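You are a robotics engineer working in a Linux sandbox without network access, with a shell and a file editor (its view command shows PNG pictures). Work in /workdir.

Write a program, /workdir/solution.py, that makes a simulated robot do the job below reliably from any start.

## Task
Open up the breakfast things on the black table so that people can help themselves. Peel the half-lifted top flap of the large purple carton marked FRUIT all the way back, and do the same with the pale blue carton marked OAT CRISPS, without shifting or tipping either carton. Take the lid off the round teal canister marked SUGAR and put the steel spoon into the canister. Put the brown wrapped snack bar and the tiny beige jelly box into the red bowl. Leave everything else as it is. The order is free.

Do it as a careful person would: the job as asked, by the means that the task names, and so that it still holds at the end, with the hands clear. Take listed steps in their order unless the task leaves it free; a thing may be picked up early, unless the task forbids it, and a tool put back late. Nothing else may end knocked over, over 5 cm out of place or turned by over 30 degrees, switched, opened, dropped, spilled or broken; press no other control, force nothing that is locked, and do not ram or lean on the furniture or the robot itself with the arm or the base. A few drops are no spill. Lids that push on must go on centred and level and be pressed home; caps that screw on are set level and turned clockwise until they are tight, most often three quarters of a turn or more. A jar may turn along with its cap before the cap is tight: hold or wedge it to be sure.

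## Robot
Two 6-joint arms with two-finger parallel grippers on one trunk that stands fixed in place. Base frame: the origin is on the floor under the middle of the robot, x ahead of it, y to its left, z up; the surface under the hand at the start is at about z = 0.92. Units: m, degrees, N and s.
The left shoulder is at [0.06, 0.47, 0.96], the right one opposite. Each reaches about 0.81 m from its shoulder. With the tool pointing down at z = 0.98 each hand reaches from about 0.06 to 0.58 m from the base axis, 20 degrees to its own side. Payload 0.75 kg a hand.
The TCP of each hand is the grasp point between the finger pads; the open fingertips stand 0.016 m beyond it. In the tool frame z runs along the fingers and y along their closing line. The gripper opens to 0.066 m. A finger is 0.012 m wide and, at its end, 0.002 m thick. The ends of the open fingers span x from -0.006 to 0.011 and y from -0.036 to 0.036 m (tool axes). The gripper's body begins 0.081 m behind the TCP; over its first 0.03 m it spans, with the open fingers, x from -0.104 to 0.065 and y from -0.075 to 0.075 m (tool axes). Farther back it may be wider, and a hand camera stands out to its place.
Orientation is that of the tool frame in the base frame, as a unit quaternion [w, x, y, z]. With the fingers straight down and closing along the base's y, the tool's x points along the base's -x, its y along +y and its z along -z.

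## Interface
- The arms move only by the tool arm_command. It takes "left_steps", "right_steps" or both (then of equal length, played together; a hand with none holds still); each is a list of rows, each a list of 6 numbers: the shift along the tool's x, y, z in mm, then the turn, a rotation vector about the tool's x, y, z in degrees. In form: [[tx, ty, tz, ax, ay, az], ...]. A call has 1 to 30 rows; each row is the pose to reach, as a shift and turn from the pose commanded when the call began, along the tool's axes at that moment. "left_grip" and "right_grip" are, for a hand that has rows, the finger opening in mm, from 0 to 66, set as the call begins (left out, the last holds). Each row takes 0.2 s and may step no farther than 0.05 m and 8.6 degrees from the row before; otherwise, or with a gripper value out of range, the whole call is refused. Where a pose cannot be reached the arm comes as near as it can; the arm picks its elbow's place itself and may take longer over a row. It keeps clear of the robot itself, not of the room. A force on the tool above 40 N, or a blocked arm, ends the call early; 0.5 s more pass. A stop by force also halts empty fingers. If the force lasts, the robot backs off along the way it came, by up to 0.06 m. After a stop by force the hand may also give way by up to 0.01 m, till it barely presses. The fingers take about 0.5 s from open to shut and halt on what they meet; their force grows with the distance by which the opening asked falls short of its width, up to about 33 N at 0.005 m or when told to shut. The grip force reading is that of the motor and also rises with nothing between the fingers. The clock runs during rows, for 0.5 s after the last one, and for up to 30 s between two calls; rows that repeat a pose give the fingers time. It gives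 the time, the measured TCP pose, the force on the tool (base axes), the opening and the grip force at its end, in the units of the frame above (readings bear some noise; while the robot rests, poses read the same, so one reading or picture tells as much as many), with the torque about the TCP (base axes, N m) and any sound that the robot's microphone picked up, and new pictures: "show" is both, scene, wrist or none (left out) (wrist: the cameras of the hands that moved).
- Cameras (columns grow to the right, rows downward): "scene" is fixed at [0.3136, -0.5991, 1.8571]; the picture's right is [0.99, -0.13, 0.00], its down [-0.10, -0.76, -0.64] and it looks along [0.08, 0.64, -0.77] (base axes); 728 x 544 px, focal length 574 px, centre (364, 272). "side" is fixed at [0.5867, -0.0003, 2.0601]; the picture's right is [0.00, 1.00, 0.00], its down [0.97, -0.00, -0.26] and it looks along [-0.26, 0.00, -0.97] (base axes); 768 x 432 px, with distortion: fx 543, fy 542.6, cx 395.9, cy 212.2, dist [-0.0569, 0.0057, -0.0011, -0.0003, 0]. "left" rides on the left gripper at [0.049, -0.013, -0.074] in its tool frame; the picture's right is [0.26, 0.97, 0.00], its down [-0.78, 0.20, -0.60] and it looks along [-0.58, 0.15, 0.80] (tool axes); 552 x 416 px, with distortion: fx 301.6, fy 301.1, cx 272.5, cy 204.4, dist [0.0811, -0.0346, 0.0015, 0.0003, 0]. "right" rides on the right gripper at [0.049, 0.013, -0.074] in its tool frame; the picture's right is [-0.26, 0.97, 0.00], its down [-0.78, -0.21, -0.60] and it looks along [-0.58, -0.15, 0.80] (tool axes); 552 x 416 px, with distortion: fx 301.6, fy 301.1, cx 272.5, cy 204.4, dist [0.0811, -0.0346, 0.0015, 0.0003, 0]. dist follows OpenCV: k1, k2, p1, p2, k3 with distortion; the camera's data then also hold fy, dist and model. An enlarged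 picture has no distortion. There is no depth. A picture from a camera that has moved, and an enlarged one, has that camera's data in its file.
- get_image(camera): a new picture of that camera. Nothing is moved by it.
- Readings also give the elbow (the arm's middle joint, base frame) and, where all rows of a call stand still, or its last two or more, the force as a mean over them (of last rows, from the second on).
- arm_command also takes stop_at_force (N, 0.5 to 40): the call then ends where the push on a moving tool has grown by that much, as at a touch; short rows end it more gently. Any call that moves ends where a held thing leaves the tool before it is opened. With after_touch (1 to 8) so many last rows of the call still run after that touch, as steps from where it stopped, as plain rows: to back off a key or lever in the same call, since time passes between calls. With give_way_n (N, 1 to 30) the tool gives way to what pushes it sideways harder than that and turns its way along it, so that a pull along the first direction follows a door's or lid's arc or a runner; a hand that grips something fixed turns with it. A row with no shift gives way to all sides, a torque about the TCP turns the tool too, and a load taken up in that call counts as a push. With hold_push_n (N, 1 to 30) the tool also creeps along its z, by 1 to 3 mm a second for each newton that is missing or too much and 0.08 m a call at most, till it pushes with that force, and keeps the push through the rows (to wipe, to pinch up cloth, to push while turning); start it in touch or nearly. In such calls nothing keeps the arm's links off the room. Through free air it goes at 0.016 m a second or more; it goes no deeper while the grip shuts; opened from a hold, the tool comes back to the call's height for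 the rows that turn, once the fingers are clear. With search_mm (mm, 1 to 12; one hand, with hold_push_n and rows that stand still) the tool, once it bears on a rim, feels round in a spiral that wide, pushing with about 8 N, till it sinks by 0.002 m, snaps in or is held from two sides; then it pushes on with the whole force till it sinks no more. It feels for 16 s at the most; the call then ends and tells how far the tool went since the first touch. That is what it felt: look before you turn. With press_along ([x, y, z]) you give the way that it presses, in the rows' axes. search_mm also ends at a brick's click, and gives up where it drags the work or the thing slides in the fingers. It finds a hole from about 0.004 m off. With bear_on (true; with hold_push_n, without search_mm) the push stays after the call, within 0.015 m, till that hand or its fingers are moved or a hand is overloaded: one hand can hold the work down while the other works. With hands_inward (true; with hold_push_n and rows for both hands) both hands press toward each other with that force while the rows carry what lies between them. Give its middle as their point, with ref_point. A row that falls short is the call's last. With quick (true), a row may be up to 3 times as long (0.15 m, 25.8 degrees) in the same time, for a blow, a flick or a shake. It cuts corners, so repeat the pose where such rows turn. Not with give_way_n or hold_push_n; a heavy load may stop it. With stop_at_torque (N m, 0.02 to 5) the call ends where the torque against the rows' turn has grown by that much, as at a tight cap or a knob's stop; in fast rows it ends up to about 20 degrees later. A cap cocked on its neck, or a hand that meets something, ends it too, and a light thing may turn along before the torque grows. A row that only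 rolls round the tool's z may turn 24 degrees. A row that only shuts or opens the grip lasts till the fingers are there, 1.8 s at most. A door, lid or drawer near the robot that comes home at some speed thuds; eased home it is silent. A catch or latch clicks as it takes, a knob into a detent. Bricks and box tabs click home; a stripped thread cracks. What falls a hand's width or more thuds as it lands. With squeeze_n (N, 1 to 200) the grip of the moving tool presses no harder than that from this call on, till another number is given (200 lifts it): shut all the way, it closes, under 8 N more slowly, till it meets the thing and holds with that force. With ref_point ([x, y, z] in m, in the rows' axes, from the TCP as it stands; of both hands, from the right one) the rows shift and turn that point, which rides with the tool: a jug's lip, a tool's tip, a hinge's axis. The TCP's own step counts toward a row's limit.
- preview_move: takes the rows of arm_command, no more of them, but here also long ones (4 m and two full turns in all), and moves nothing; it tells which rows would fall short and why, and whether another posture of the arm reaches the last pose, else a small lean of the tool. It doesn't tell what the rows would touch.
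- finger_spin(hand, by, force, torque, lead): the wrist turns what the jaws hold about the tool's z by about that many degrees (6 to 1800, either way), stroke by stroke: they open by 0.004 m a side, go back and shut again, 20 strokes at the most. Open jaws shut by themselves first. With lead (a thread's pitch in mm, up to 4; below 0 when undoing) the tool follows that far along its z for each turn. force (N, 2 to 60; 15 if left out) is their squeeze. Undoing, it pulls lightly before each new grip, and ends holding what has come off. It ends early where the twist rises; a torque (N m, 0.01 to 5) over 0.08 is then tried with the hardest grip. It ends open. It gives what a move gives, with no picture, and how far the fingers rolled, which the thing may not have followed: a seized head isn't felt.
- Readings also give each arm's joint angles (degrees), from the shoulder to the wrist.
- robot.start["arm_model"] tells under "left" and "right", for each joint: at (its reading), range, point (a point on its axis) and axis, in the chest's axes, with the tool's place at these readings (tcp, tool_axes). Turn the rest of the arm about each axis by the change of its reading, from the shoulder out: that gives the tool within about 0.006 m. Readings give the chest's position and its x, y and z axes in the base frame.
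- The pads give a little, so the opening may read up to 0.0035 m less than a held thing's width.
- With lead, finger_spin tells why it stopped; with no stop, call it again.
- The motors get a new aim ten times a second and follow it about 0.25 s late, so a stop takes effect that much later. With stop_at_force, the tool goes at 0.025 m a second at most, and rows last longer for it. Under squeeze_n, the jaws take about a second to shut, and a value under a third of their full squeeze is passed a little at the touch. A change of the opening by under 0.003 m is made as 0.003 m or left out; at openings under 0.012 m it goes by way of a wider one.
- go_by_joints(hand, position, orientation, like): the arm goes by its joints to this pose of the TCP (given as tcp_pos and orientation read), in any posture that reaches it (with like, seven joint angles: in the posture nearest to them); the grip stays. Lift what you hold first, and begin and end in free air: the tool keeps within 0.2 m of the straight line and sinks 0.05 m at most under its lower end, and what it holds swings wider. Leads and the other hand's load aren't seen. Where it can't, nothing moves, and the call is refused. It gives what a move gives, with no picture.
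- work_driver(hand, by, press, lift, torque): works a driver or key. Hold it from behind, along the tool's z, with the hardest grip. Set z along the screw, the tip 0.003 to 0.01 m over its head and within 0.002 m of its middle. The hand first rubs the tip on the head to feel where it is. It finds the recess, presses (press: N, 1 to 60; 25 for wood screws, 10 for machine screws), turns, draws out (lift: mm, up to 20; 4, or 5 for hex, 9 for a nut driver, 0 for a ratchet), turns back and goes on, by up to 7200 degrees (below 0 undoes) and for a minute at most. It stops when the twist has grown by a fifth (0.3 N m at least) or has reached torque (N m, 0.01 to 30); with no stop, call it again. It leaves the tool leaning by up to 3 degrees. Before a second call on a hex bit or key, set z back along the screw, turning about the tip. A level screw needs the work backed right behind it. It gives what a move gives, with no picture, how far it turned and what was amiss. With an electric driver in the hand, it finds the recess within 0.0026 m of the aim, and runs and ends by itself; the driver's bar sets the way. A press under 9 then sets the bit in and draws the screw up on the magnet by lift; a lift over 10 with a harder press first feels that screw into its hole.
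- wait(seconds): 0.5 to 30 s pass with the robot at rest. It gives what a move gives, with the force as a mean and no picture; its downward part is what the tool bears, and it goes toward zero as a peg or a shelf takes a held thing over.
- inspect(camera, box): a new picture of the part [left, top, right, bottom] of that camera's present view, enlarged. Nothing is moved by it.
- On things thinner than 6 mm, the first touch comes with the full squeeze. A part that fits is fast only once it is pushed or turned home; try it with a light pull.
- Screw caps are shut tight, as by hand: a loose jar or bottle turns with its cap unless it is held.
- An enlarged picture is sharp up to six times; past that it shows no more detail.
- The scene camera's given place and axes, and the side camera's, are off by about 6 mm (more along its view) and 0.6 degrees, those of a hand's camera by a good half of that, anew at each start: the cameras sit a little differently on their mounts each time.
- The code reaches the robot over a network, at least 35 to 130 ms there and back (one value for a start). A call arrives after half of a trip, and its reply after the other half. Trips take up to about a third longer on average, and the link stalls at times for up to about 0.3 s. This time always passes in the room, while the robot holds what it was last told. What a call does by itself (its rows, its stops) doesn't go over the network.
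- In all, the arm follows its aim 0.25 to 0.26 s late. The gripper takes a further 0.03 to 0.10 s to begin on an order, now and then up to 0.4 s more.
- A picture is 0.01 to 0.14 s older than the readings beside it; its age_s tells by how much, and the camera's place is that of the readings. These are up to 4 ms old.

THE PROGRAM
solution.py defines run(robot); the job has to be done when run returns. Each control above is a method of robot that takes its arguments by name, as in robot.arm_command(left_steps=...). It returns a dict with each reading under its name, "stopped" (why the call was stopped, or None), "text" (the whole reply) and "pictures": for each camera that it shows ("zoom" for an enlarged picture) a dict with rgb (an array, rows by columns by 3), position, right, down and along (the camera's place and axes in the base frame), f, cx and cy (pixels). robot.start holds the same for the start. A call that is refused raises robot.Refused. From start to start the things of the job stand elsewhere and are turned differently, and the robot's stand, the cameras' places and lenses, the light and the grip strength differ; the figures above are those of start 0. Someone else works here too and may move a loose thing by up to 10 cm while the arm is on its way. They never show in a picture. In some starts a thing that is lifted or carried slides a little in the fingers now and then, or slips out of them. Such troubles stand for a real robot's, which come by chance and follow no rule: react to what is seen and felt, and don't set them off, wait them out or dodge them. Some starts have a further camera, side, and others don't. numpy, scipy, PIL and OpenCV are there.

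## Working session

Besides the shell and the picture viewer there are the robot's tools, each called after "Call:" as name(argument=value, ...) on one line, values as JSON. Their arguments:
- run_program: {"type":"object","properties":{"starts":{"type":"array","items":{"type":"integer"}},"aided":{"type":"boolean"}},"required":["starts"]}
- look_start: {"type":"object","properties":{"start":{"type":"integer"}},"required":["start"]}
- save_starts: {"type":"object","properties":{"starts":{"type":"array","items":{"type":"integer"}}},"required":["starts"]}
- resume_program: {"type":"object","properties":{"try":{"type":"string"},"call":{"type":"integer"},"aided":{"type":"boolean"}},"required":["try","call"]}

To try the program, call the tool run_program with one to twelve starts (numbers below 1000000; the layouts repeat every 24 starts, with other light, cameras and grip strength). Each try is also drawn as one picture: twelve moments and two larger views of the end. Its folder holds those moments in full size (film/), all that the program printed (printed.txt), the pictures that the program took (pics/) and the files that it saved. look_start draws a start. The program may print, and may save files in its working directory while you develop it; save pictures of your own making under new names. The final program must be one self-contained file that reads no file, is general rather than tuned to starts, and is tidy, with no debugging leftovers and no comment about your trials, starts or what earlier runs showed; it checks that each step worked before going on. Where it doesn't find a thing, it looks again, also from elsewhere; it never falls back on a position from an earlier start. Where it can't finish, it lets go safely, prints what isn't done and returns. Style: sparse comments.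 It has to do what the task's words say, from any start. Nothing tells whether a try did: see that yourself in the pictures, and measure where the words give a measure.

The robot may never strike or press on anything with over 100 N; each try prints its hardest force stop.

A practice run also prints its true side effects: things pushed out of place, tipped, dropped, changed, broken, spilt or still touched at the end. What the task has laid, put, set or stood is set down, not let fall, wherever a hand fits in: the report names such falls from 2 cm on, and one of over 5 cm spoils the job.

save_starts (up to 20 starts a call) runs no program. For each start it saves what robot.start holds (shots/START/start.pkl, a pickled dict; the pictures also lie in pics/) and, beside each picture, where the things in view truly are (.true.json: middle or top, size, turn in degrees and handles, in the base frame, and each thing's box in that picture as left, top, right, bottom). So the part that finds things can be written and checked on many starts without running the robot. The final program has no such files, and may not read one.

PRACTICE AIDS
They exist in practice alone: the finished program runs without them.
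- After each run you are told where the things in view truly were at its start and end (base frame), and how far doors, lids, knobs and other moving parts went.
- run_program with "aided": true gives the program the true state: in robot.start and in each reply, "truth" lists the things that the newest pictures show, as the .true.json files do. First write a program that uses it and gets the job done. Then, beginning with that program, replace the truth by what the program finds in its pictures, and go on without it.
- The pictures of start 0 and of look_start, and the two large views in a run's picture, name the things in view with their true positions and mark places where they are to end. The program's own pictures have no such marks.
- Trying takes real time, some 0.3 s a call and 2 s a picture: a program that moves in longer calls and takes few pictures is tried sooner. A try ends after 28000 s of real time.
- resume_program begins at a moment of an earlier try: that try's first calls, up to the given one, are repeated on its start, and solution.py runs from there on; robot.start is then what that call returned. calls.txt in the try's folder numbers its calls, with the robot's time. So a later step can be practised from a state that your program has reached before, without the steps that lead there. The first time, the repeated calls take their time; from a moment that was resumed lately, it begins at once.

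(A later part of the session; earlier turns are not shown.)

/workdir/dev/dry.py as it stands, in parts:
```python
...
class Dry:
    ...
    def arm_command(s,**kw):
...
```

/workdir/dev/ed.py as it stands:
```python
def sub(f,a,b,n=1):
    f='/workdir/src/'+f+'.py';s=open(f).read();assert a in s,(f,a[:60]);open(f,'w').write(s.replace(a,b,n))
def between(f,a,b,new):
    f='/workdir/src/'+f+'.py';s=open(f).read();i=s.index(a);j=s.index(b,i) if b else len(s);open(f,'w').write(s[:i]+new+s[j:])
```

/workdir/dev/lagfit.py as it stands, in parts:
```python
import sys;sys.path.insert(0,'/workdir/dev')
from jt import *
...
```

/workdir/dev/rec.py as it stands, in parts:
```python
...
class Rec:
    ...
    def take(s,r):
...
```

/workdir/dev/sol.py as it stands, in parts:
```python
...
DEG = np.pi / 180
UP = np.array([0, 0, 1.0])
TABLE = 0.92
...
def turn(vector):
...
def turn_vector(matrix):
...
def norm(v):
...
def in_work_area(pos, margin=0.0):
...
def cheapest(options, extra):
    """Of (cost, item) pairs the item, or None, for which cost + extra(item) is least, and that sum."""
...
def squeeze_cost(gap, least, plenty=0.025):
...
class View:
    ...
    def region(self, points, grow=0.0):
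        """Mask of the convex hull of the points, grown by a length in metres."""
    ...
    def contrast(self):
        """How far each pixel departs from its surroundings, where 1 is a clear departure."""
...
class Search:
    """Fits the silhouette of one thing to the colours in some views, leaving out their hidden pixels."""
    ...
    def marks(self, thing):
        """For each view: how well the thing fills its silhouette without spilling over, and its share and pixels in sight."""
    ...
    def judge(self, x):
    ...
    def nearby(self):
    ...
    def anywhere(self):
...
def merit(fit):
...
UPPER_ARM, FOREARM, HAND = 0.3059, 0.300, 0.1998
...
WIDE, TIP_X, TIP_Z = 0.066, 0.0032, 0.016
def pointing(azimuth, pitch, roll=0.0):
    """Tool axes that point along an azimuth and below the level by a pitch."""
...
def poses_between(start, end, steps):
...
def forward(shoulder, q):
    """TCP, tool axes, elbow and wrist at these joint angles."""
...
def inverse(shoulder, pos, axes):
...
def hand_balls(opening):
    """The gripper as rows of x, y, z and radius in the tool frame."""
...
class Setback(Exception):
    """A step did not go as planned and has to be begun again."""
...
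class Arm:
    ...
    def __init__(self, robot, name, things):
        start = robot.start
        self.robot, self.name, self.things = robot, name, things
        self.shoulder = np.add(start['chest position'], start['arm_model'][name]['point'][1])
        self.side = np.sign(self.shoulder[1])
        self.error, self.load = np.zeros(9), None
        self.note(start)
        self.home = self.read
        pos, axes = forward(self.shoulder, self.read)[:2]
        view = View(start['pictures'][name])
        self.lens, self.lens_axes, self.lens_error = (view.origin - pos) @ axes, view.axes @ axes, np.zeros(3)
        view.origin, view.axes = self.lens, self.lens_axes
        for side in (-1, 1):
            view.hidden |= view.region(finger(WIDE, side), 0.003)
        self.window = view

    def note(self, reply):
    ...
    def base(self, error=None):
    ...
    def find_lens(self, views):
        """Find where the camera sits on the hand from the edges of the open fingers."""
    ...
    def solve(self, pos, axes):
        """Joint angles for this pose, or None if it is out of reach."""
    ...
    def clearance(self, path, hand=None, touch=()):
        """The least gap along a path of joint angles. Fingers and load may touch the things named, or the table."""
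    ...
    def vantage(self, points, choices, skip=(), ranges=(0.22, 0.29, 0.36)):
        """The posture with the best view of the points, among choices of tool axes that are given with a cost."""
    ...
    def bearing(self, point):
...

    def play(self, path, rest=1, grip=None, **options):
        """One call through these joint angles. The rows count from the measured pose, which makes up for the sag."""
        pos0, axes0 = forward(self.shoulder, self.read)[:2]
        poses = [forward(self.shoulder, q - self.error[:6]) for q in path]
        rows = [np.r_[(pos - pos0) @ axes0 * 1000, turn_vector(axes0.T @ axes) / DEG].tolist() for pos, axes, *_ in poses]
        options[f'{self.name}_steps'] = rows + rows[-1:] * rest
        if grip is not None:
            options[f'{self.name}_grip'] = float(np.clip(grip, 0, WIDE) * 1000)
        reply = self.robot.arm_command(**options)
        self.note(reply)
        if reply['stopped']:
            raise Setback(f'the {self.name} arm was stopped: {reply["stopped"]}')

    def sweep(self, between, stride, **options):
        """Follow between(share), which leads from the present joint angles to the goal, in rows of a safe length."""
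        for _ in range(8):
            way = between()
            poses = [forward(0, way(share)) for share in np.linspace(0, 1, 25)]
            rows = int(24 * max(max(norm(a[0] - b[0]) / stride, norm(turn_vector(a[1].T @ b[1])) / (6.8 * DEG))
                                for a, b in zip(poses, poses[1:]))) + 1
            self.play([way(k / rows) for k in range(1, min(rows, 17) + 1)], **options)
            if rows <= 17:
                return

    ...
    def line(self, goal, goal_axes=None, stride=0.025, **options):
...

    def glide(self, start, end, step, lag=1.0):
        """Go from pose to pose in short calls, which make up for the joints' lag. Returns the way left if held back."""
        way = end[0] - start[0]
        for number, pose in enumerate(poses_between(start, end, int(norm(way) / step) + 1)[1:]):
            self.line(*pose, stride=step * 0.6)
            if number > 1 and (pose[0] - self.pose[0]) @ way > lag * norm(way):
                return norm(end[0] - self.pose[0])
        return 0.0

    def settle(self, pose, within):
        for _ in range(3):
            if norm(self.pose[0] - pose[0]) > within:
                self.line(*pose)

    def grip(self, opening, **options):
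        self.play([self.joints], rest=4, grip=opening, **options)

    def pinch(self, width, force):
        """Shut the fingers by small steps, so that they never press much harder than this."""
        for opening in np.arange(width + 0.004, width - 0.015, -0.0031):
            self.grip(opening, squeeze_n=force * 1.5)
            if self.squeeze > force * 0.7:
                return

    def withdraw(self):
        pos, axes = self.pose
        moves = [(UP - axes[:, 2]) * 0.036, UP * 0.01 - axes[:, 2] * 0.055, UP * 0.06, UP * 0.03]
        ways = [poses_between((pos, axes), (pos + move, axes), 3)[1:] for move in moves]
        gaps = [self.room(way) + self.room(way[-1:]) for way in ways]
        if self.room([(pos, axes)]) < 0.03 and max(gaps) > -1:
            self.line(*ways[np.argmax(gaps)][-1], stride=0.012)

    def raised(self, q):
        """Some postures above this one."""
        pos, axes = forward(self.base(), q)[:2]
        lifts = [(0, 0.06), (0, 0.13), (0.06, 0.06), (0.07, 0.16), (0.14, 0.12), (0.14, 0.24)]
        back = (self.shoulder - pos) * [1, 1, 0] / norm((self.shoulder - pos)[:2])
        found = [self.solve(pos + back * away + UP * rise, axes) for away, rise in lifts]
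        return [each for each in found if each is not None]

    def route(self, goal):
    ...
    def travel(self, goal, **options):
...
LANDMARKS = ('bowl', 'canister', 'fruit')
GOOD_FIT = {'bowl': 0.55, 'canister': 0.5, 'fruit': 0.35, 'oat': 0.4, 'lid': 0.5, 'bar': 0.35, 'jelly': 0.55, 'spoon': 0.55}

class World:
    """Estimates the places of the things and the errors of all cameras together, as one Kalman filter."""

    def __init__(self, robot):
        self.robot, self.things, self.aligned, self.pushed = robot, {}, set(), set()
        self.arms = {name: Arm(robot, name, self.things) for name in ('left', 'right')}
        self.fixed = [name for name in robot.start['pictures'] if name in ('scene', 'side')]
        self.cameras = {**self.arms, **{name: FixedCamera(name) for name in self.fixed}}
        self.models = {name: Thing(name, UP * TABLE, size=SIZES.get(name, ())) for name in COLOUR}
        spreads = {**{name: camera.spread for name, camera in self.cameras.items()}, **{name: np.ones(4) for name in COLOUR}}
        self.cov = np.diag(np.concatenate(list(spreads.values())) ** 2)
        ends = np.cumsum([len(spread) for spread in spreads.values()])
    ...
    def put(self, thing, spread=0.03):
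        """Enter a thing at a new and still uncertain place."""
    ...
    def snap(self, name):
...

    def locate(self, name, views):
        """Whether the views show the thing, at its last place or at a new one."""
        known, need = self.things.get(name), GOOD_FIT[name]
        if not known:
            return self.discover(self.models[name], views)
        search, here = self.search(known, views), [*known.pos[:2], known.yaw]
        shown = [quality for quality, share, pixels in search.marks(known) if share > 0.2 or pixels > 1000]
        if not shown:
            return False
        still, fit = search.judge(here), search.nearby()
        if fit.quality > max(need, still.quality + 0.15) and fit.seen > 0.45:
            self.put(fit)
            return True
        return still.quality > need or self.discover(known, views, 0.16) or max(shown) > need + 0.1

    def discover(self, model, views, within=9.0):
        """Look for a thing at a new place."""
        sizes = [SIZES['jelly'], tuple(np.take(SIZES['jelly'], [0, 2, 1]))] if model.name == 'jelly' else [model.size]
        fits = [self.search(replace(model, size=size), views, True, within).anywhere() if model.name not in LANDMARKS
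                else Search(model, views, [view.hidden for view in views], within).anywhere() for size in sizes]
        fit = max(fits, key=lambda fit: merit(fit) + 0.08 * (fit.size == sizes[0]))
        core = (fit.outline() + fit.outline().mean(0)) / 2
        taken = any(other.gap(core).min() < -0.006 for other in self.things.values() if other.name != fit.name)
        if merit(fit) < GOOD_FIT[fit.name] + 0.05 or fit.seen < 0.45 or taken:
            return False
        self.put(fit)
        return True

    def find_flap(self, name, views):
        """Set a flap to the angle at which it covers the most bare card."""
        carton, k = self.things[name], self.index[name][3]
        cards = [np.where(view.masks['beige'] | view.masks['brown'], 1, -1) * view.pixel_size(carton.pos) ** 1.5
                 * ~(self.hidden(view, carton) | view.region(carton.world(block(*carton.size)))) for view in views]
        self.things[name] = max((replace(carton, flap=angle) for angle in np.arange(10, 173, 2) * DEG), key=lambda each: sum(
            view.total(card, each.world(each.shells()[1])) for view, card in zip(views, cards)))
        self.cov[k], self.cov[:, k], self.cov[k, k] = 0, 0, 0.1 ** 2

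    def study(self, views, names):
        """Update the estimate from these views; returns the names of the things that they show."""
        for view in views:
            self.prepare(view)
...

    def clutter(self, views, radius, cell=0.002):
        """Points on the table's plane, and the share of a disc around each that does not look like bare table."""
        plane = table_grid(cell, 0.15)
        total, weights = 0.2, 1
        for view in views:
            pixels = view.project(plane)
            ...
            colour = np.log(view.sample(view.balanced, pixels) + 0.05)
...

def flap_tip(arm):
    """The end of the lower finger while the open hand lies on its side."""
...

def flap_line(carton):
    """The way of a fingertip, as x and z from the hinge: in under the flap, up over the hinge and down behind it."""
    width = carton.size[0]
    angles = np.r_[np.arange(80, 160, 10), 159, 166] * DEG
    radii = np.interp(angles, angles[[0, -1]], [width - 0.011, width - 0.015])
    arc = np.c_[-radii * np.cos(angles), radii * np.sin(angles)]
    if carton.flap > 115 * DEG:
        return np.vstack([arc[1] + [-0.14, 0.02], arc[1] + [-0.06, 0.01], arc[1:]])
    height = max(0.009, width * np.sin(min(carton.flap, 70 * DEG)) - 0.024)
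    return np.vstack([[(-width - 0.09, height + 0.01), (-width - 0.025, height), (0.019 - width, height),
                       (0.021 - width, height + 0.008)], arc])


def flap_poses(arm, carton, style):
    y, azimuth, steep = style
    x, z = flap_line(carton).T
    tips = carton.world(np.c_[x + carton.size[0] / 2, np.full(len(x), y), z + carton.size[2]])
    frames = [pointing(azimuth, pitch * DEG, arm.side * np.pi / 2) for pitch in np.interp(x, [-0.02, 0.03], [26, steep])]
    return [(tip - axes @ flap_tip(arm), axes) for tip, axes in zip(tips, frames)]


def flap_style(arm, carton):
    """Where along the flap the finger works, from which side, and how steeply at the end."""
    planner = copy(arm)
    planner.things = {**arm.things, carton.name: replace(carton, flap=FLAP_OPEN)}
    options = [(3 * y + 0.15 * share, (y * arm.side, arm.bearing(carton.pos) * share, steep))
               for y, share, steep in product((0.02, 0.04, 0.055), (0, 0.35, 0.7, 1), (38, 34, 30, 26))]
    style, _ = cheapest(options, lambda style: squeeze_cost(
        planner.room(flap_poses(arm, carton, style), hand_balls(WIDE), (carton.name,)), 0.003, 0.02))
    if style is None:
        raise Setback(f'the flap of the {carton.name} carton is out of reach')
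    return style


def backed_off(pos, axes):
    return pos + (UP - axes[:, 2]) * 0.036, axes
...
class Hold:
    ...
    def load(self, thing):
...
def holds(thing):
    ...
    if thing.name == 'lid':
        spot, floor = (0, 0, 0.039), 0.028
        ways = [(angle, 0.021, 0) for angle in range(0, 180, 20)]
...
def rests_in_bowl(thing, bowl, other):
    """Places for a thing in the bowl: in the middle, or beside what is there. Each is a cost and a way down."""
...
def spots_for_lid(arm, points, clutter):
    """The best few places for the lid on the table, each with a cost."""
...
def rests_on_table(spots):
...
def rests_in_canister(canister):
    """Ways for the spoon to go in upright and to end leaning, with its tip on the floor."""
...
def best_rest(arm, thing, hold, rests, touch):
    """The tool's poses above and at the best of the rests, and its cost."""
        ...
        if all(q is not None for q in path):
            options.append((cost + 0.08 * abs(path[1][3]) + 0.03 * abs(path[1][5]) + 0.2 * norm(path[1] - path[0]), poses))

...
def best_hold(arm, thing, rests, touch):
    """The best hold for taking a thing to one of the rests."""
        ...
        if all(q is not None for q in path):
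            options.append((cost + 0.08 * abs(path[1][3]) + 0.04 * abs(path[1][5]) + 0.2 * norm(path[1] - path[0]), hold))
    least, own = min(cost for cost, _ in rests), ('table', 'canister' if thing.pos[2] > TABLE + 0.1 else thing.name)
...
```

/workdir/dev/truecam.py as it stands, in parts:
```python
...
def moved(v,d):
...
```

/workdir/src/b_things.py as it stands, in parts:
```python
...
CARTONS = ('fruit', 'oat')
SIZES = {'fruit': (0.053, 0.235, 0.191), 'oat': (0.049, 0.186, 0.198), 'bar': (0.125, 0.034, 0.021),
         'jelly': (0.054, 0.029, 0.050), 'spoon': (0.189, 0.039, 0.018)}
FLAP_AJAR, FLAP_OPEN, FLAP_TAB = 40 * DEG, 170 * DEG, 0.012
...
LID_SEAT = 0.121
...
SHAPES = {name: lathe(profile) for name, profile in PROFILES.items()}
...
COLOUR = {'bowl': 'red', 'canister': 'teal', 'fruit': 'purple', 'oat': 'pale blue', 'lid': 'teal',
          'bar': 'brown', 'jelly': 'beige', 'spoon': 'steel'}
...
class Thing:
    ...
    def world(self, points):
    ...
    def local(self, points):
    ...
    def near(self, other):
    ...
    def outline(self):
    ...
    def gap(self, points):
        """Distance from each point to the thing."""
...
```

```bash
cd /workdir && grep -h "pop" runs/01*/dev.txt | cut -c1-140 | head -8; python3 - <<'E'
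import sys;sys.path.insert(0,'/workdir/dev')
from ed import *
sub('f_arm',"        self.home = self.read\n","        self.home, self.aim, self.bias = self.read, self.read, np.zeros(6)\n")
between('f_arm','    def play(','    def sweep(','''    def lag(self, way):
        """How far the command must lead each joint to turn it this way. The shoulder's friction grows with its load."""
        pos, _, elbow, wrist = forward(0, self.read)
        lever = norm((0.36 * elbow + 0.43 * wrist + 0.21 * pos)[:2])
        return self.bias + (0.17 - np.array([0.3, 0.4 + 5 * lever, 1.05, 0.35, 0.4, 0.3]) * (way < 0)) * DEG

    def play(self, path, rest=1, grip=None, **options):
        """One call through these joint angles, after rows that take up the joints' play. Returns why it was stopped."""
        start, way = self.read, path[-1] - self.joints
        lead = np.clip(self.aim - start, self.lag(-1) - 0.4 * DEG, self.lag(1) + 0.4 * DEG)
        lead = np.where(abs(way) > 0.25 * DEG, self.lag(way), lead)
        aims = [*np.linspace(self.aim, start + lead, int(abs(start + lead - self.aim).max() / (1.5 * DEG) + 1.6))[1:],
                *(q - self.error[:6] + lead for q in path)]
        pos0, axes0 = forward(0, self.aim)[:2]
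        rows = [np.r_[(pos - pos0) @ axes0 * 1000, turn_vector(axes0.T @ axes) / DEG].tolist()
                for pos, axes, *_ in (forward(0, aim) for aim in aims)]
        options[f'{self.name}_steps'] = rows + rows[-1:] * rest
        if grip is not None:
            options[f'{self.name}_grip'] = float(np.clip(grip, 0, WIDE) * 1000)
        reply = self.robot.arm_command(**options)
        self.note(reply)
        if reply['stopped'] or 'commanded pose' in reply['text']:
            self.aim = self.read
        else:
            self.aim, moved = aims[-1], self.read - start
            self.bias += 0.35 * np.clip(self.aim - self.read - self.lag(moved), -DEG, DEG) * (abs(moved) > 0.3 * DEG)
        return reply['stopped']

    def move(self, path, **options):
        stopped = self.play(path, **options)
        if stopped:
            raise Setback(f'the {self.name} arm {stopped}')

''')
sub('f_arm',"self.play([way(k / rows)","self.move([way(k / rows)")
between('f_arm','    def glide(','    def withdraw(','''    def glide(self, start, end, step, lag=1.0):
        """Go from pose to pose in short calls, which make up for the joints' lag. Returns the way left if held back."""
        length = norm(end[0] - start[0])
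        along = (end[0] - start[0]) / max(length, 1e-9)
        for pose in poses_between(start, end, int(length / step) + 1)[1:]:
            before = self.pose[0]
            self.line(*pose, stride=step * 0.6)
            if (pose[0] - self.pose[0]) @ along > lag and (self.pose[0] - before) @ along < 0.0012:
                return norm(end[0] - self.pose[0])
        return 0.0

    def settle(self, pose, within):
        target = pose[0]
        for _ in range(3):
            if norm(self.pose[0] - pose[0]) > within:
                self.line(target, pose[1])
                target = target + (pose[0] - self.pose[0]) * 0.6

    def sink(self, height):
        """Go on down to this height of the TCP, unless the fingers land on something first."""
        for step in (0.001, 0.003, 0.003):
            pos = self.pose[0]
            if pos[2] < height + 0.001:
                return
            self.line(np.r_[pos[:2], height - step])
            if step > 0.001 and self.pose[0][2] > pos[2] - 0.0005:
                return

    def nod(self, drop):
        """Lower the fingers by the wrist alone, which has the least play."""
        pos, axes = self.pose
        side = np.cross(UP, axes[:, 2])
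        nodded = turn(side / norm(side) ** 2 * drop / HAND) @ axes
        self.move([inverse(self.base(), pos + HAND * (nodded - axes)[:, 2], nodded)])

    def grip(self, opening, force=200):
        """Set the fingers. A thing that shifts between them may end the call, so it is repeated."""
        for _ in range(3):
            if not self.play([self.joints], rest=4, grip=opening, squeeze_n=force):
                return

    def pinch(self, start, least, force):
        """Shut the fingers on a soft thing step by step, until they press with about this force."""
        opening = start
        while opening > least:
            self.grip(opening)
            if self.squeeze > force * 0.7:
                return
            if self.squeeze < force * 0.15:
                opening -= 0.0031
            else:
                step = (force - self.squeeze) / 2000
                self.grip(opening + 0.0035)
                opening -= step

''')
between('h_plan','def flap_line(','def backed_off(','''def flap_line(carton):
    """The way of a fingertip, as x and z from the hinge: in under the flap, over the hinge below the tuck tab, and down."""
    width = carton.size[0]
    height = max(0.009, width * np.sin(min(carton.flap, 70 * DEG)) - 0.024)
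    return np.array([(-width - 0.09, height + 0.01), (-width - 0.025, height), (0.019 - width, height),
                     (-0.015, width - 0.018), (0.019, width - 0.016), (width - 0.013, 0.02), (width - 0.02, 0.008)])


def flap_poses(arm, carton, style):
    y, azimuth, pitch = style
    axes = pointing(azimuth, pitch * DEG, arm.side * np.pi / 2)
    return [(carton.world([x + carton.size[0] / 2, y, z + carton.size[2]]) - axes @ flap_tip(arm), axes) for x, z in flap_line(carton)]


def flap_style(arm, carton):
    """Where along the flap the finger works, from which side and how steeply."""
    planner = copy(arm)
    planner.things = {**arm.things, carton.name: replace(carton, flap=FLAP_OPEN)}
    side = np.sign(arm.shoulder[1] - carton.pos[1])
    options = [(3 * y + 0.15 * share + (pitch - 26) / 100, (y * side, arm.bearing(carton.pos) * share, pitch))
               for y, share, pitch in product((0.02, 0.04, 0.055), (0, 0.35, 0.7, 1), (26, 29))]

    def extra(style):
        path = [planner.solve(*pose) for pose in flap_poses(arm, carton, style)]
        cost = squeeze_cost(planner.clearance(path, hand_balls(WIDE), (carton.name,)), 0.003, 0.02)
        return cost if cost == np.inf else cost + stretch_cost(path[-2])
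    style, _ = cheapest(options, extra)
    if style is None:
        raise Setback(f'the flap is out of reach of the {arm.name} arm')
    return style


''')
sub('h_plan','def flap_tip(','''def stretch_cost(q):
    """A nearly straight arm moves less truly and feels less."""
    return max(0, 55 - q[2] / DEG) ** 2 / 900


def flap_tip(''')
sub('h_plan',"0.2 * norm(path[1] - path[0]), poses))","0.2 * norm(path[1] - path[0]) + stretch_cost(path[1]), poses))")
sub('h_plan',"0.2 * norm(path[1] - path[0]), hold))","0.2 * norm(path[1] - path[0]) + stretch_cost(path[1]), hold))")
sub('h_plan',"spot, floor = (0, 0, 0.039), 0.028","spot, floor = (0, 0, 0.036), 0.0265")
between('g_world','    def locate(','    def find_flap(','''    def locate(self, name, views):
        """Whether the views show the thing, at its last place or at a new one."""
        known, need = self.things.get(name), GOOD_FIT[name]
        if not known:
            return self.discover(self.models[name], views)
        search = self.search(known, views)
        shown = [quality for quality, share, pixels in search.marks(known) if share > 0.2 or pixels > 1000]
        if not shown:
            return False
        still, fit = search.judge([*known.pos[:2], known.yaw]), search.nearby()
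        if fit.quality > max(need, still.quality + 0.15) and fit.seen > 0.45:
            self.put(fit)
            return True
        return still.quality > need or self.discover(known, views, 0.16) or max(shown) > need + 0.1

    def discover(self, last, views, within=9.0):
        """Look for a thing at a new place: on the table, or else in or on the vessel that can take it."""
        name = last.name
        homes = [(replace(last, pos=np.r_[last.pos[:2], TABLE], inside=''), within)]
        vessel, height, play = VESSELS.get(name, ('', 0, 0))
        if vessel in self.things:
            homes.append((replace(last, pos=self.things[vessel].pos + UP * height, inside=vessel), play))
        sizes = [SIZES[name], tuple(np.take(SIZES[name], [0, 2, 1]))] if name == 'jelly' else [last.size]
        for model, radius in homes:
            fits = [self.search(replace(model, size=size), views, True, radius).anywhere() if name not in LANDMARKS
                    else Search(model, views, [view.hidden for view in views], radius).anywhere() for size in sizes]
            fit = max(fits, key=lambda fit: merit(fit) + 0.08 * (fit.size == sizes[0]))
            core = (fit.outline() + fit.outline().mean(0)) / 2
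            free = fit.inside or all(other.gap(core).min() > -0.006 for other in self.things.values() if other.name != name)
            if merit(fit) > GOOD_FIT[name] + 0.05 and fit.seen > 0.45 and free:
                self.put(fit)
                return True
        return False

    def lose(self, thing):
        """Forget where a thing is, apart from a hint."""
        self.things.pop(thing.name, None)
        self.models[thing.name] = replace(thing, pos=np.r_[thing.pos[:2], TABLE], inside='')

''')
sub('g_world',"\n\n\nclass World:","\nVESSELS = {'bar': ('bowl', 0.028, 0.045), 'jelly': ('bowl', 0.016, 0.055), 'lid': ('canister', LID_SEAT, 0.035)}\n\n\nclass World:")
sub('g_world',"    def clutter(",'''    def streak(self, view):
        """The share of the canister's mouth in which something stands out from its dark inside."""
        mouth = view.region(self.things['canister'].world(SHAPES['rim'] * [0.8, 0.8, 1])) & ~view.hidden
        return (view.contrast()[mouth] > 1.5).sum() / max(mouth.sum(), 500)

    def clutter(''')
E
cat > src/i_job.py <<'E'


# ---------------------------------------------------------------- the job

# Poses of the left hand to look from, as x, y, z, azimuth, pitch and roll; the right hand mirrors them.
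SURVEY = [(0.21, 0.28, 1.22, -35, 80, 0), (0.32, 0.41, 1.24, -35, 70, 60), (0.36, 0.36, 1.23, 10, 75, 100)]
SEARCH = [(0.36, 0.17, 1.25, -45, 65, 0), (0.5, 0.33, 1.25, -15, 60, 0), (0.48, 0.42, 1.25, -5, 62, 80)]
HANDS = {'bar': 'right', 'jelly': 'right', 'oat': 'right', 'fruit': 'left', 'lid': 'left', 'spoon': 'left'}
GOALS = {'bar': ('bowl', 'jelly'), 'jelly': ('bowl', 'bar'), 'lid': ('table',), 'spoon': ('canister',)}
TASKS = {'bar': 'the snack bar into the bowl', 'jelly': 'the jelly box into the bowl', 'oat': 'the oat carton open',
         'fruit': 'the fruit carton open', 'lid': 'the lid off the canister', 'spoon': 'the spoon into the canister'}
ROUNDS, TRIES = 3, 5


class Job:
    def __init__(self, robot):
        self.robot, self.world = robot, World(robot)
        self.things, self.arms = self.world.things, self.world.arms
        self.unsure, self.held, self.spoon_in = set(), None, False
        self.pushes = dict.fromkeys(CARTONS, 0)

    def done(self, name):
        thing = self.things.get(name)
        if name == 'spoon':
            return self.spoon_in
        if name == 'lid' and thing is None:
            return 'canister' in self.things and not self.things['canister'].covered and not self.held and name not in self.unsure
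        if thing is None or name in self.unsure:
            return False
        if name in CARTONS:
            return thing.flap > FLAP_OPEN - (4 if self.pushes[name] < 2 else 8) * DEG
        return thing.inside == ('' if name == 'lid' else 'bowl')

    # Looking

    def park(self, arm):
        if norm(arm.read - arm.home) > 0.2:
            arm.travel(arm.home + arm.error[:6], grip=WIDE)

    def study(self, views, names):
        found = self.world.study(views, names)
        self.unsure -= set(found)
        return found

    def snaps(self, *arms):
        return [self.world.snap(name) for name in [arm.name for arm in arms] + self.world.fixed]

    def tour(self, poses):
        """Views of the table from the fixed cameras and from both hands."""
        for arm in self.arms.values():
            self.park(arm)
        views = self.snaps()
        for arm in self.arms.values():
            for x, y, z, azimuth, pitch, roll in poses:
                axes = pointing(azimuth * arm.side * DEG, pitch * DEG, roll * arm.side * DEG)
                arm.travel(arm.solve(np.array([x, y * arm.side, z]), axes), grip=WIDE)
                views.append(self.world.snap(arm.name))
            self.park(arm)
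        return views

    def survey(self):
        views = self.tour(SURVEY)
        for arm in self.arms.values():
            arm.find_lens([view for view in views if view.camera is arm])
        names = [name for name in COLOUR if name != 'lid']
        missing = set(names) - set(self.study(views, names))
        if missing:
            self.study(self.tour(SEARCH), missing)
        self.clutter = self.world.clutter(views, 0.066)

    def glance(self):
        """Let the fixed cameras tell whether anything has been moved."""
        before = {name: thing for name, thing in self.things.items() if not thing.inside}
        self.world.study(self.snaps(), before)
        self.unsure |= {name for name, thing in before.items() if not thing.near(self.things[name])}

    def look(self, arm, name):
        """Make sure that a thing is still where it was."""
        before = self.things[name]
        if not self.study([self.world.snap(arm.name), self.world.snap('scene')], [name]):
            self.unsure.add(name)
            raise Setback(f'the {name} is not in view')
        if not before.near(self.things[name]):
            self.unsure |= {other for other, thing in self.things.items() if thing.inside == name}
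            raise Setback(f'the {name} has moved')

    def face(self, arm, thing, axes=None, pitches=(50, 65, 80)):
        """Bring the hand's camera to where it sees the whole thing, if possible with these tool axes."""
        choices = [(abs(pitch - 75) / 200 + abs(roll) / 1000, pointing(arm.bearing(thing.pos), pitch * DEG, roll * DEG))
                   for pitch in pitches for roll in range(-150, 151, 50)]
        if axes is not None:
            choices = [(norm(turn_vector(each @ axes.T)) / 5, each) for each in [axes] + [each for _, each in choices]]
        points = thing.outline()
        arm.travel(arm.vantage(points[::len(points) // 30 + 1], choices, (thing.name, thing.inside)), grip=WIDE)

    def find(self, arm, name):
        """Look again for a thing whose place is in doubt: from close by, then from all around."""
        if name in self.things and name not in self.unsure:
            return
        last = self.things.get(name, self.world.models[name])
        if in_work_area(last.pos, 0.05):
            self.face(arm, self.things.get(last.inside, last))
            if name in self.study(self.snaps(arm), [name, last.inside]):
                return
        if name not in (*LANDMARKS, *CARTONS):
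            self.world.lose(last)
        if not any(self.study(self.tour(poses), [name]) for poses in (SURVEY, SEARCH)):
            raise Lost(f'the {name} was not found')

    # The flaps

    def open_flap(self, arm, name):
        style = flap_style(arm, self.things[name])
        arm.travel(arm.solve(*flap_poses(arm, self.things[name], style)[0]), grip=WIDE)
        self.look(arm, name)
        arm.glide(*flap_poses(arm, self.things[name], style)[:2], 0.012)
        self.look(arm, name)
        carton = self.things[name]
        poses = flap_poses(arm, carton, style)
        arm.settle(poses[1], 0.003)
        self.world.pushed.add(name)
        self.unsure.add(name)
        for start, end in zip(poses[1:-2], poses[2:-1]):
            arm.glide(start, end, 0.0055)
        for _ in range(9):
            pos, axes = arm.pose
            x, _, z = carton.local(pos + axes @ flap_tip(arm)) - np.multiply(carton.size, [0.5, 0, 1])
            left = z - 0.001 - x * np.tan(np.pi - FLAP_OPEN) + 0.0015 * self.pushes[name]
            if left < 0.0007:
                break
            arm.nod(min(left, 0.0035))
        self.pushes[name] += 1
        self.things[name] = replace(carton, flap=FLAP_OPEN)
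        arm.nod(-0.025)
        arm.line(arm.pose[0] + UP * 0.02 - axes[:, 2] * 0.03)
        arm.travel(arm.solve(*poses[0]))
        self.look(arm, name)

    # Taking and putting

    def rests(self, arm, thing):
        if thing.name == 'lid':
            return rests_on_table(spots_for_lid(arm, *self.clutter))
        if thing.name == 'spoon':
            return rests_in_canister(self.things['canister'])
        other = self.things.get(GOALS[thing.name][1])
        return rests_in_bowl(thing, self.things['bowl'], other if other and other.inside else None)

    def mark(self, name):
        """The thing to watch for a step: the lid counts as part of the canister until it has been taken."""
        return 'canister' if name == 'lid' and ('canister' not in self.things or self.things['canister'].covered) else name

    def target(self, name):
        if self.mark(name) == name:
            return self.things[name]
        return replace(self.world.models[name], pos=self.things['canister'].pos + UP * LID_SEAT, inside='canister')

    def pick(self, arm, name, hold):
        mark = self.mark(name)
        if name == 'spoon':
            self.face(arm, self.things[name], hold.poses(self.things[name])[0][1])
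            self.look(arm, mark)
        arm.travel(arm.solve(*hold.poses(self.target(name))[0]), grip=WIDE)
        self.look(arm, mark)
        hover, grasp = hold.poses(self.target(name))
        arm.line(*hover)
        arm.glide(hover, poses_between(hover, grasp, 2)[1], 0.012)
        self.look(arm, mark)
        thing = self.target(name)
        hover, grasp = hold.poses(thing)
        half = poses_between(hover, grasp, 2)[1]
        arm.line(*half, grip=hold.opening)
        if arm.glide(half, grasp, 0.005, 0.005) > 0.008:
            raise Setback(f'something is in the way to the {name}')
        if name in ('lid', 'spoon'):
            arm.sink(grasp[0][2])
        self.held = thing, hold
        if name == 'jelly':
            arm.pinch(hold.width - 0.001, min(thing.size) - 0.012, 3.8)
        else:
            arm.grip(0, 14 if name == 'bar' else 200)
        if not self.holding(arm):
            raise Setback(f'the fingers missed the {name}')
        self.world.lose(thing)
        arm.load = hold.load(thing)
        if name == 'lid':
            self.things['canister'].covered = False
        arm.line(arm.pose[0] + UP * 0.022, stride=0.008)
        arm.line(*hover, stride=0.015)

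    def holding(self, arm):
        thing, hold = self.held
        return arm.squeeze > 1.2 and arm.opening > (0.0008 if thing.name == 'spoon' else 0.012)

    def let_go(self, arm, wider):
        arm.load, self.held = None, None
        arm.grip(arm.opening + wider)

    def place(self, arm, thing, hold):
        name, goal = thing.name, GOALS[thing.name][0]

        def plan():
            poses, _ = best_rest(arm, thing, hold, self.rests(arm, thing), GOALS[name])
            if poses is None:
                raise Setback(f'no way to put the {name} down')
            return poses

        arm.travel(arm.solve(*plan()[0]))
        if goal != 'table':
            self.look(arm, goal)
            contents = [other for other, each in self.things.items() if each.inside == goal and other in self.unsure]
            if contents:
                self.study(self.snaps(arm), contents)
        above, rest = plan()
        if norm(arm.pose[0] - above[0]) > 0.02 or norm(turn_vector(arm.pose[1] @ above[1].T)) > 0.2:
            arm.travel(arm.solve(*above))
        low = poses_between(above, rest, int(norm(above[0] - rest[0]) / 0.024))[-2]
        arm.line(*above)
        if arm.glide(above, low, 0.012, 0.009):
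            raise Setback(f'something is in the way of the {name}')
        if goal != 'table':
            self.look(arm, goal)
        arm.glide(low, rest, 0.0045, 0.005)
        if not self.holding(arm):
            raise Setback(f'the {name} has slipped')
        self.let_go(arm, 0.016 if goal == 'bowl' else 0.028)
        self.unsure.add(name)
        if name == 'spoon':
            self.world.lose(replace(thing, pos=self.things[goal].pos))
        else:
            self.world.put(replace(hold.left(thing, *rest), inside='bowl' * (goal == 'bowl')))
        arm.line(*backed_off(*arm.pose), stride=0.012)

    def check_spoon(self, arm):
        """Look into the canister for a spoon that was last held near it."""
        canister = self.things['canister']
        if 'spoon' not in self.things and norm(self.world.models['spoon'].pos - canister.pos) < 0.15:
            self.face(arm, replace(canister, pos=canister.pos + UP * 0.06))
            views = self.snaps(arm)
            self.spoon_in = bool(self.study(views, ['canister'])) and self.world.streak(views[0]) > 0.02

    def recover(self, arm):
        """After a setback: note a thing that is not in the fingers any more, and get clear."""
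        if self.held and not (arm.load is not None and self.holding(arm)):
            thing, hold = self.held
            if arm.load is not None:
                self.world.lose(hold.left(thing, *arm.pose))
            self.unsure.add(self.mark(thing.name))
            self.let_go(arm, hold.opening - arm.opening)
        arm.withdraw()

    def put_back(self, arm):
        thing, hold = self.held
        hover, grasp = hold.poses(thing)
        try:
            arm.travel(arm.solve(*hover))
            arm.glide(hover, grasp, 0.006, 0.005)
        except (Setback, self.robot.Refused):
            pos = arm.pose[0]
            arm.glide(arm.pose, (np.r_[pos[:2], grasp[0][2] - thing.pos[2] + TABLE], arm.pose[1]), 0.008, 0.006)
        finally:
            self.world.lose(hold.left(thing, *arm.pose))
            self.unsure.add(thing.name)
            self.let_go(arm, 0.028)
        arm.withdraw()

    # The steps

    def take_up(self, arm):
        """Make this arm the one at work."""
        for other in self.arms.values():
            if other is not arm:
                self.park(other)
        self.arm = arm
        return arm

    def choose(self, name):
        """The arm that can do a step, the usual one if possible, and its plan."""
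        for arm in sorted(self.arms.values(), key=lambda arm: arm.name != HANDS[name]):
            if name in CARTONS:
                plan = flap_style(arm, self.things[name])
            else:
                plan = best_hold(arm, self.target(name), self.rests(arm, self.target(name)), GOALS[name])
            if plan:
                return self.take_up(arm), plan
        raise Lost(f'neither arm can get at the {name}')

    def advance(self, name):
        """One more go at a step. Returns whether it is seen to be done."""
        if not self.held:
            if name == 'spoon':
                self.check_spoon(self.arm)
            for needed in {self.mark(name), GOALS.get(name, [name])[0], *self.unsure & set(self.things)} - {'table'}:
                if not (needed == 'spoon' and self.spoon_in):
                    self.find(self.arm, needed)
            if self.done(name):
                return True
            arm, plan = self.choose(name)
            if name in CARTONS:
                self.open_flap(arm, name, plan)
                return self.done(name)
            self.pick(arm, name, plan)
        self.place(self.arm, *self.held)
        return False

    def attempt(self, name):
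        shaken = False
        for _ in range(TRIES):
            try:
                if shaken:
                    self.recover(self.arm)
                elif not self.held:
                    self.take_up(self.arms[HANDS[name]])
                shaken = False
                if self.advance(name):
                    return
            except (Setback, self.robot.Refused) as trouble:
                print(f'{name}: {trouble}')
                shaken = True
                if isinstance(trouble, Lost):
                    break
        self.recover(self.arm)
        if self.held:
            self.put_back(self.arm)

    def run(self):
        self.survey()
        for _ in range(ROUNDS):
            for name in HANDS:
                if not self.done(name) and (name != 'spoon' or self.done('lid')):
                    self.attempt(name)
        for arm in self.arms.values():
            self.park(arm)


def run(robot):
    Job(robot).run()
E
```

```text
#170 t204 l rows5 end[0.0, 0.0, 0.0, 0.0, 0.0, 0.0] grip0.0 -> tcp[0.3863, 0.1661, 1.0866] F[-1.0, 1.0, 0.0] op0.0197 gf33  ['heard: pop']
#203 t234 l rows4 end[-8.3, 0.3, -20.4, 0.0, -0.0, 0.0] gripNone -> tcp[0.4312, 0.1522, 1.1108] F[-9.0, 9.0, -12.0] op0.0196 gf26  ['heard: 
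#338 t400 l rows5 end[0.0, 0.0, 0.0, 0.0, 0.0, 0.0] grip0.0 -> tcp[0.3861, 0.166, 1.0869] F[6.0, -5.0, 1.0] op0.0197 gf33  ['heard: pop']
#228 t279 l rows4 end[-4.1, -0.9, -21.6, 0.0, -0.0, 0.2] gripNone -> tcp[0.3596, 0.153, 1.1109] F[-8.0, 8.0, -12.0] op0.0196 gf33  ['heard: 
#275 t339 l rows5 end[0.0, 0.0, 0.0, 0.0, 0.0, 0.0] grip0.0 -> tcp[0.3626, 0.0359, 1.0931] F[1.0, -2.0, 2.0] op0.0201 gf23  ['heard: pop']
#251 t293 l rows5 end[0.0, 0.0, 0.0, 0.0, 0.0, 0.0] grip0.0 -> tcp[0.4138, 0.1515, 1.0906] F[14.0, -13.0, 7.0] op0.0197 gf33  ['heard: pop']
#212 t260 l rows5 end[0.0, 0.0, 0.0, 0.0, 0.0, 0.0] grip0.0 -> tcp[0.373, 0.1309, 1.0864] F[7.0, -7.0, 1.0] op0.0200 gf22  ['heard: pop']
```

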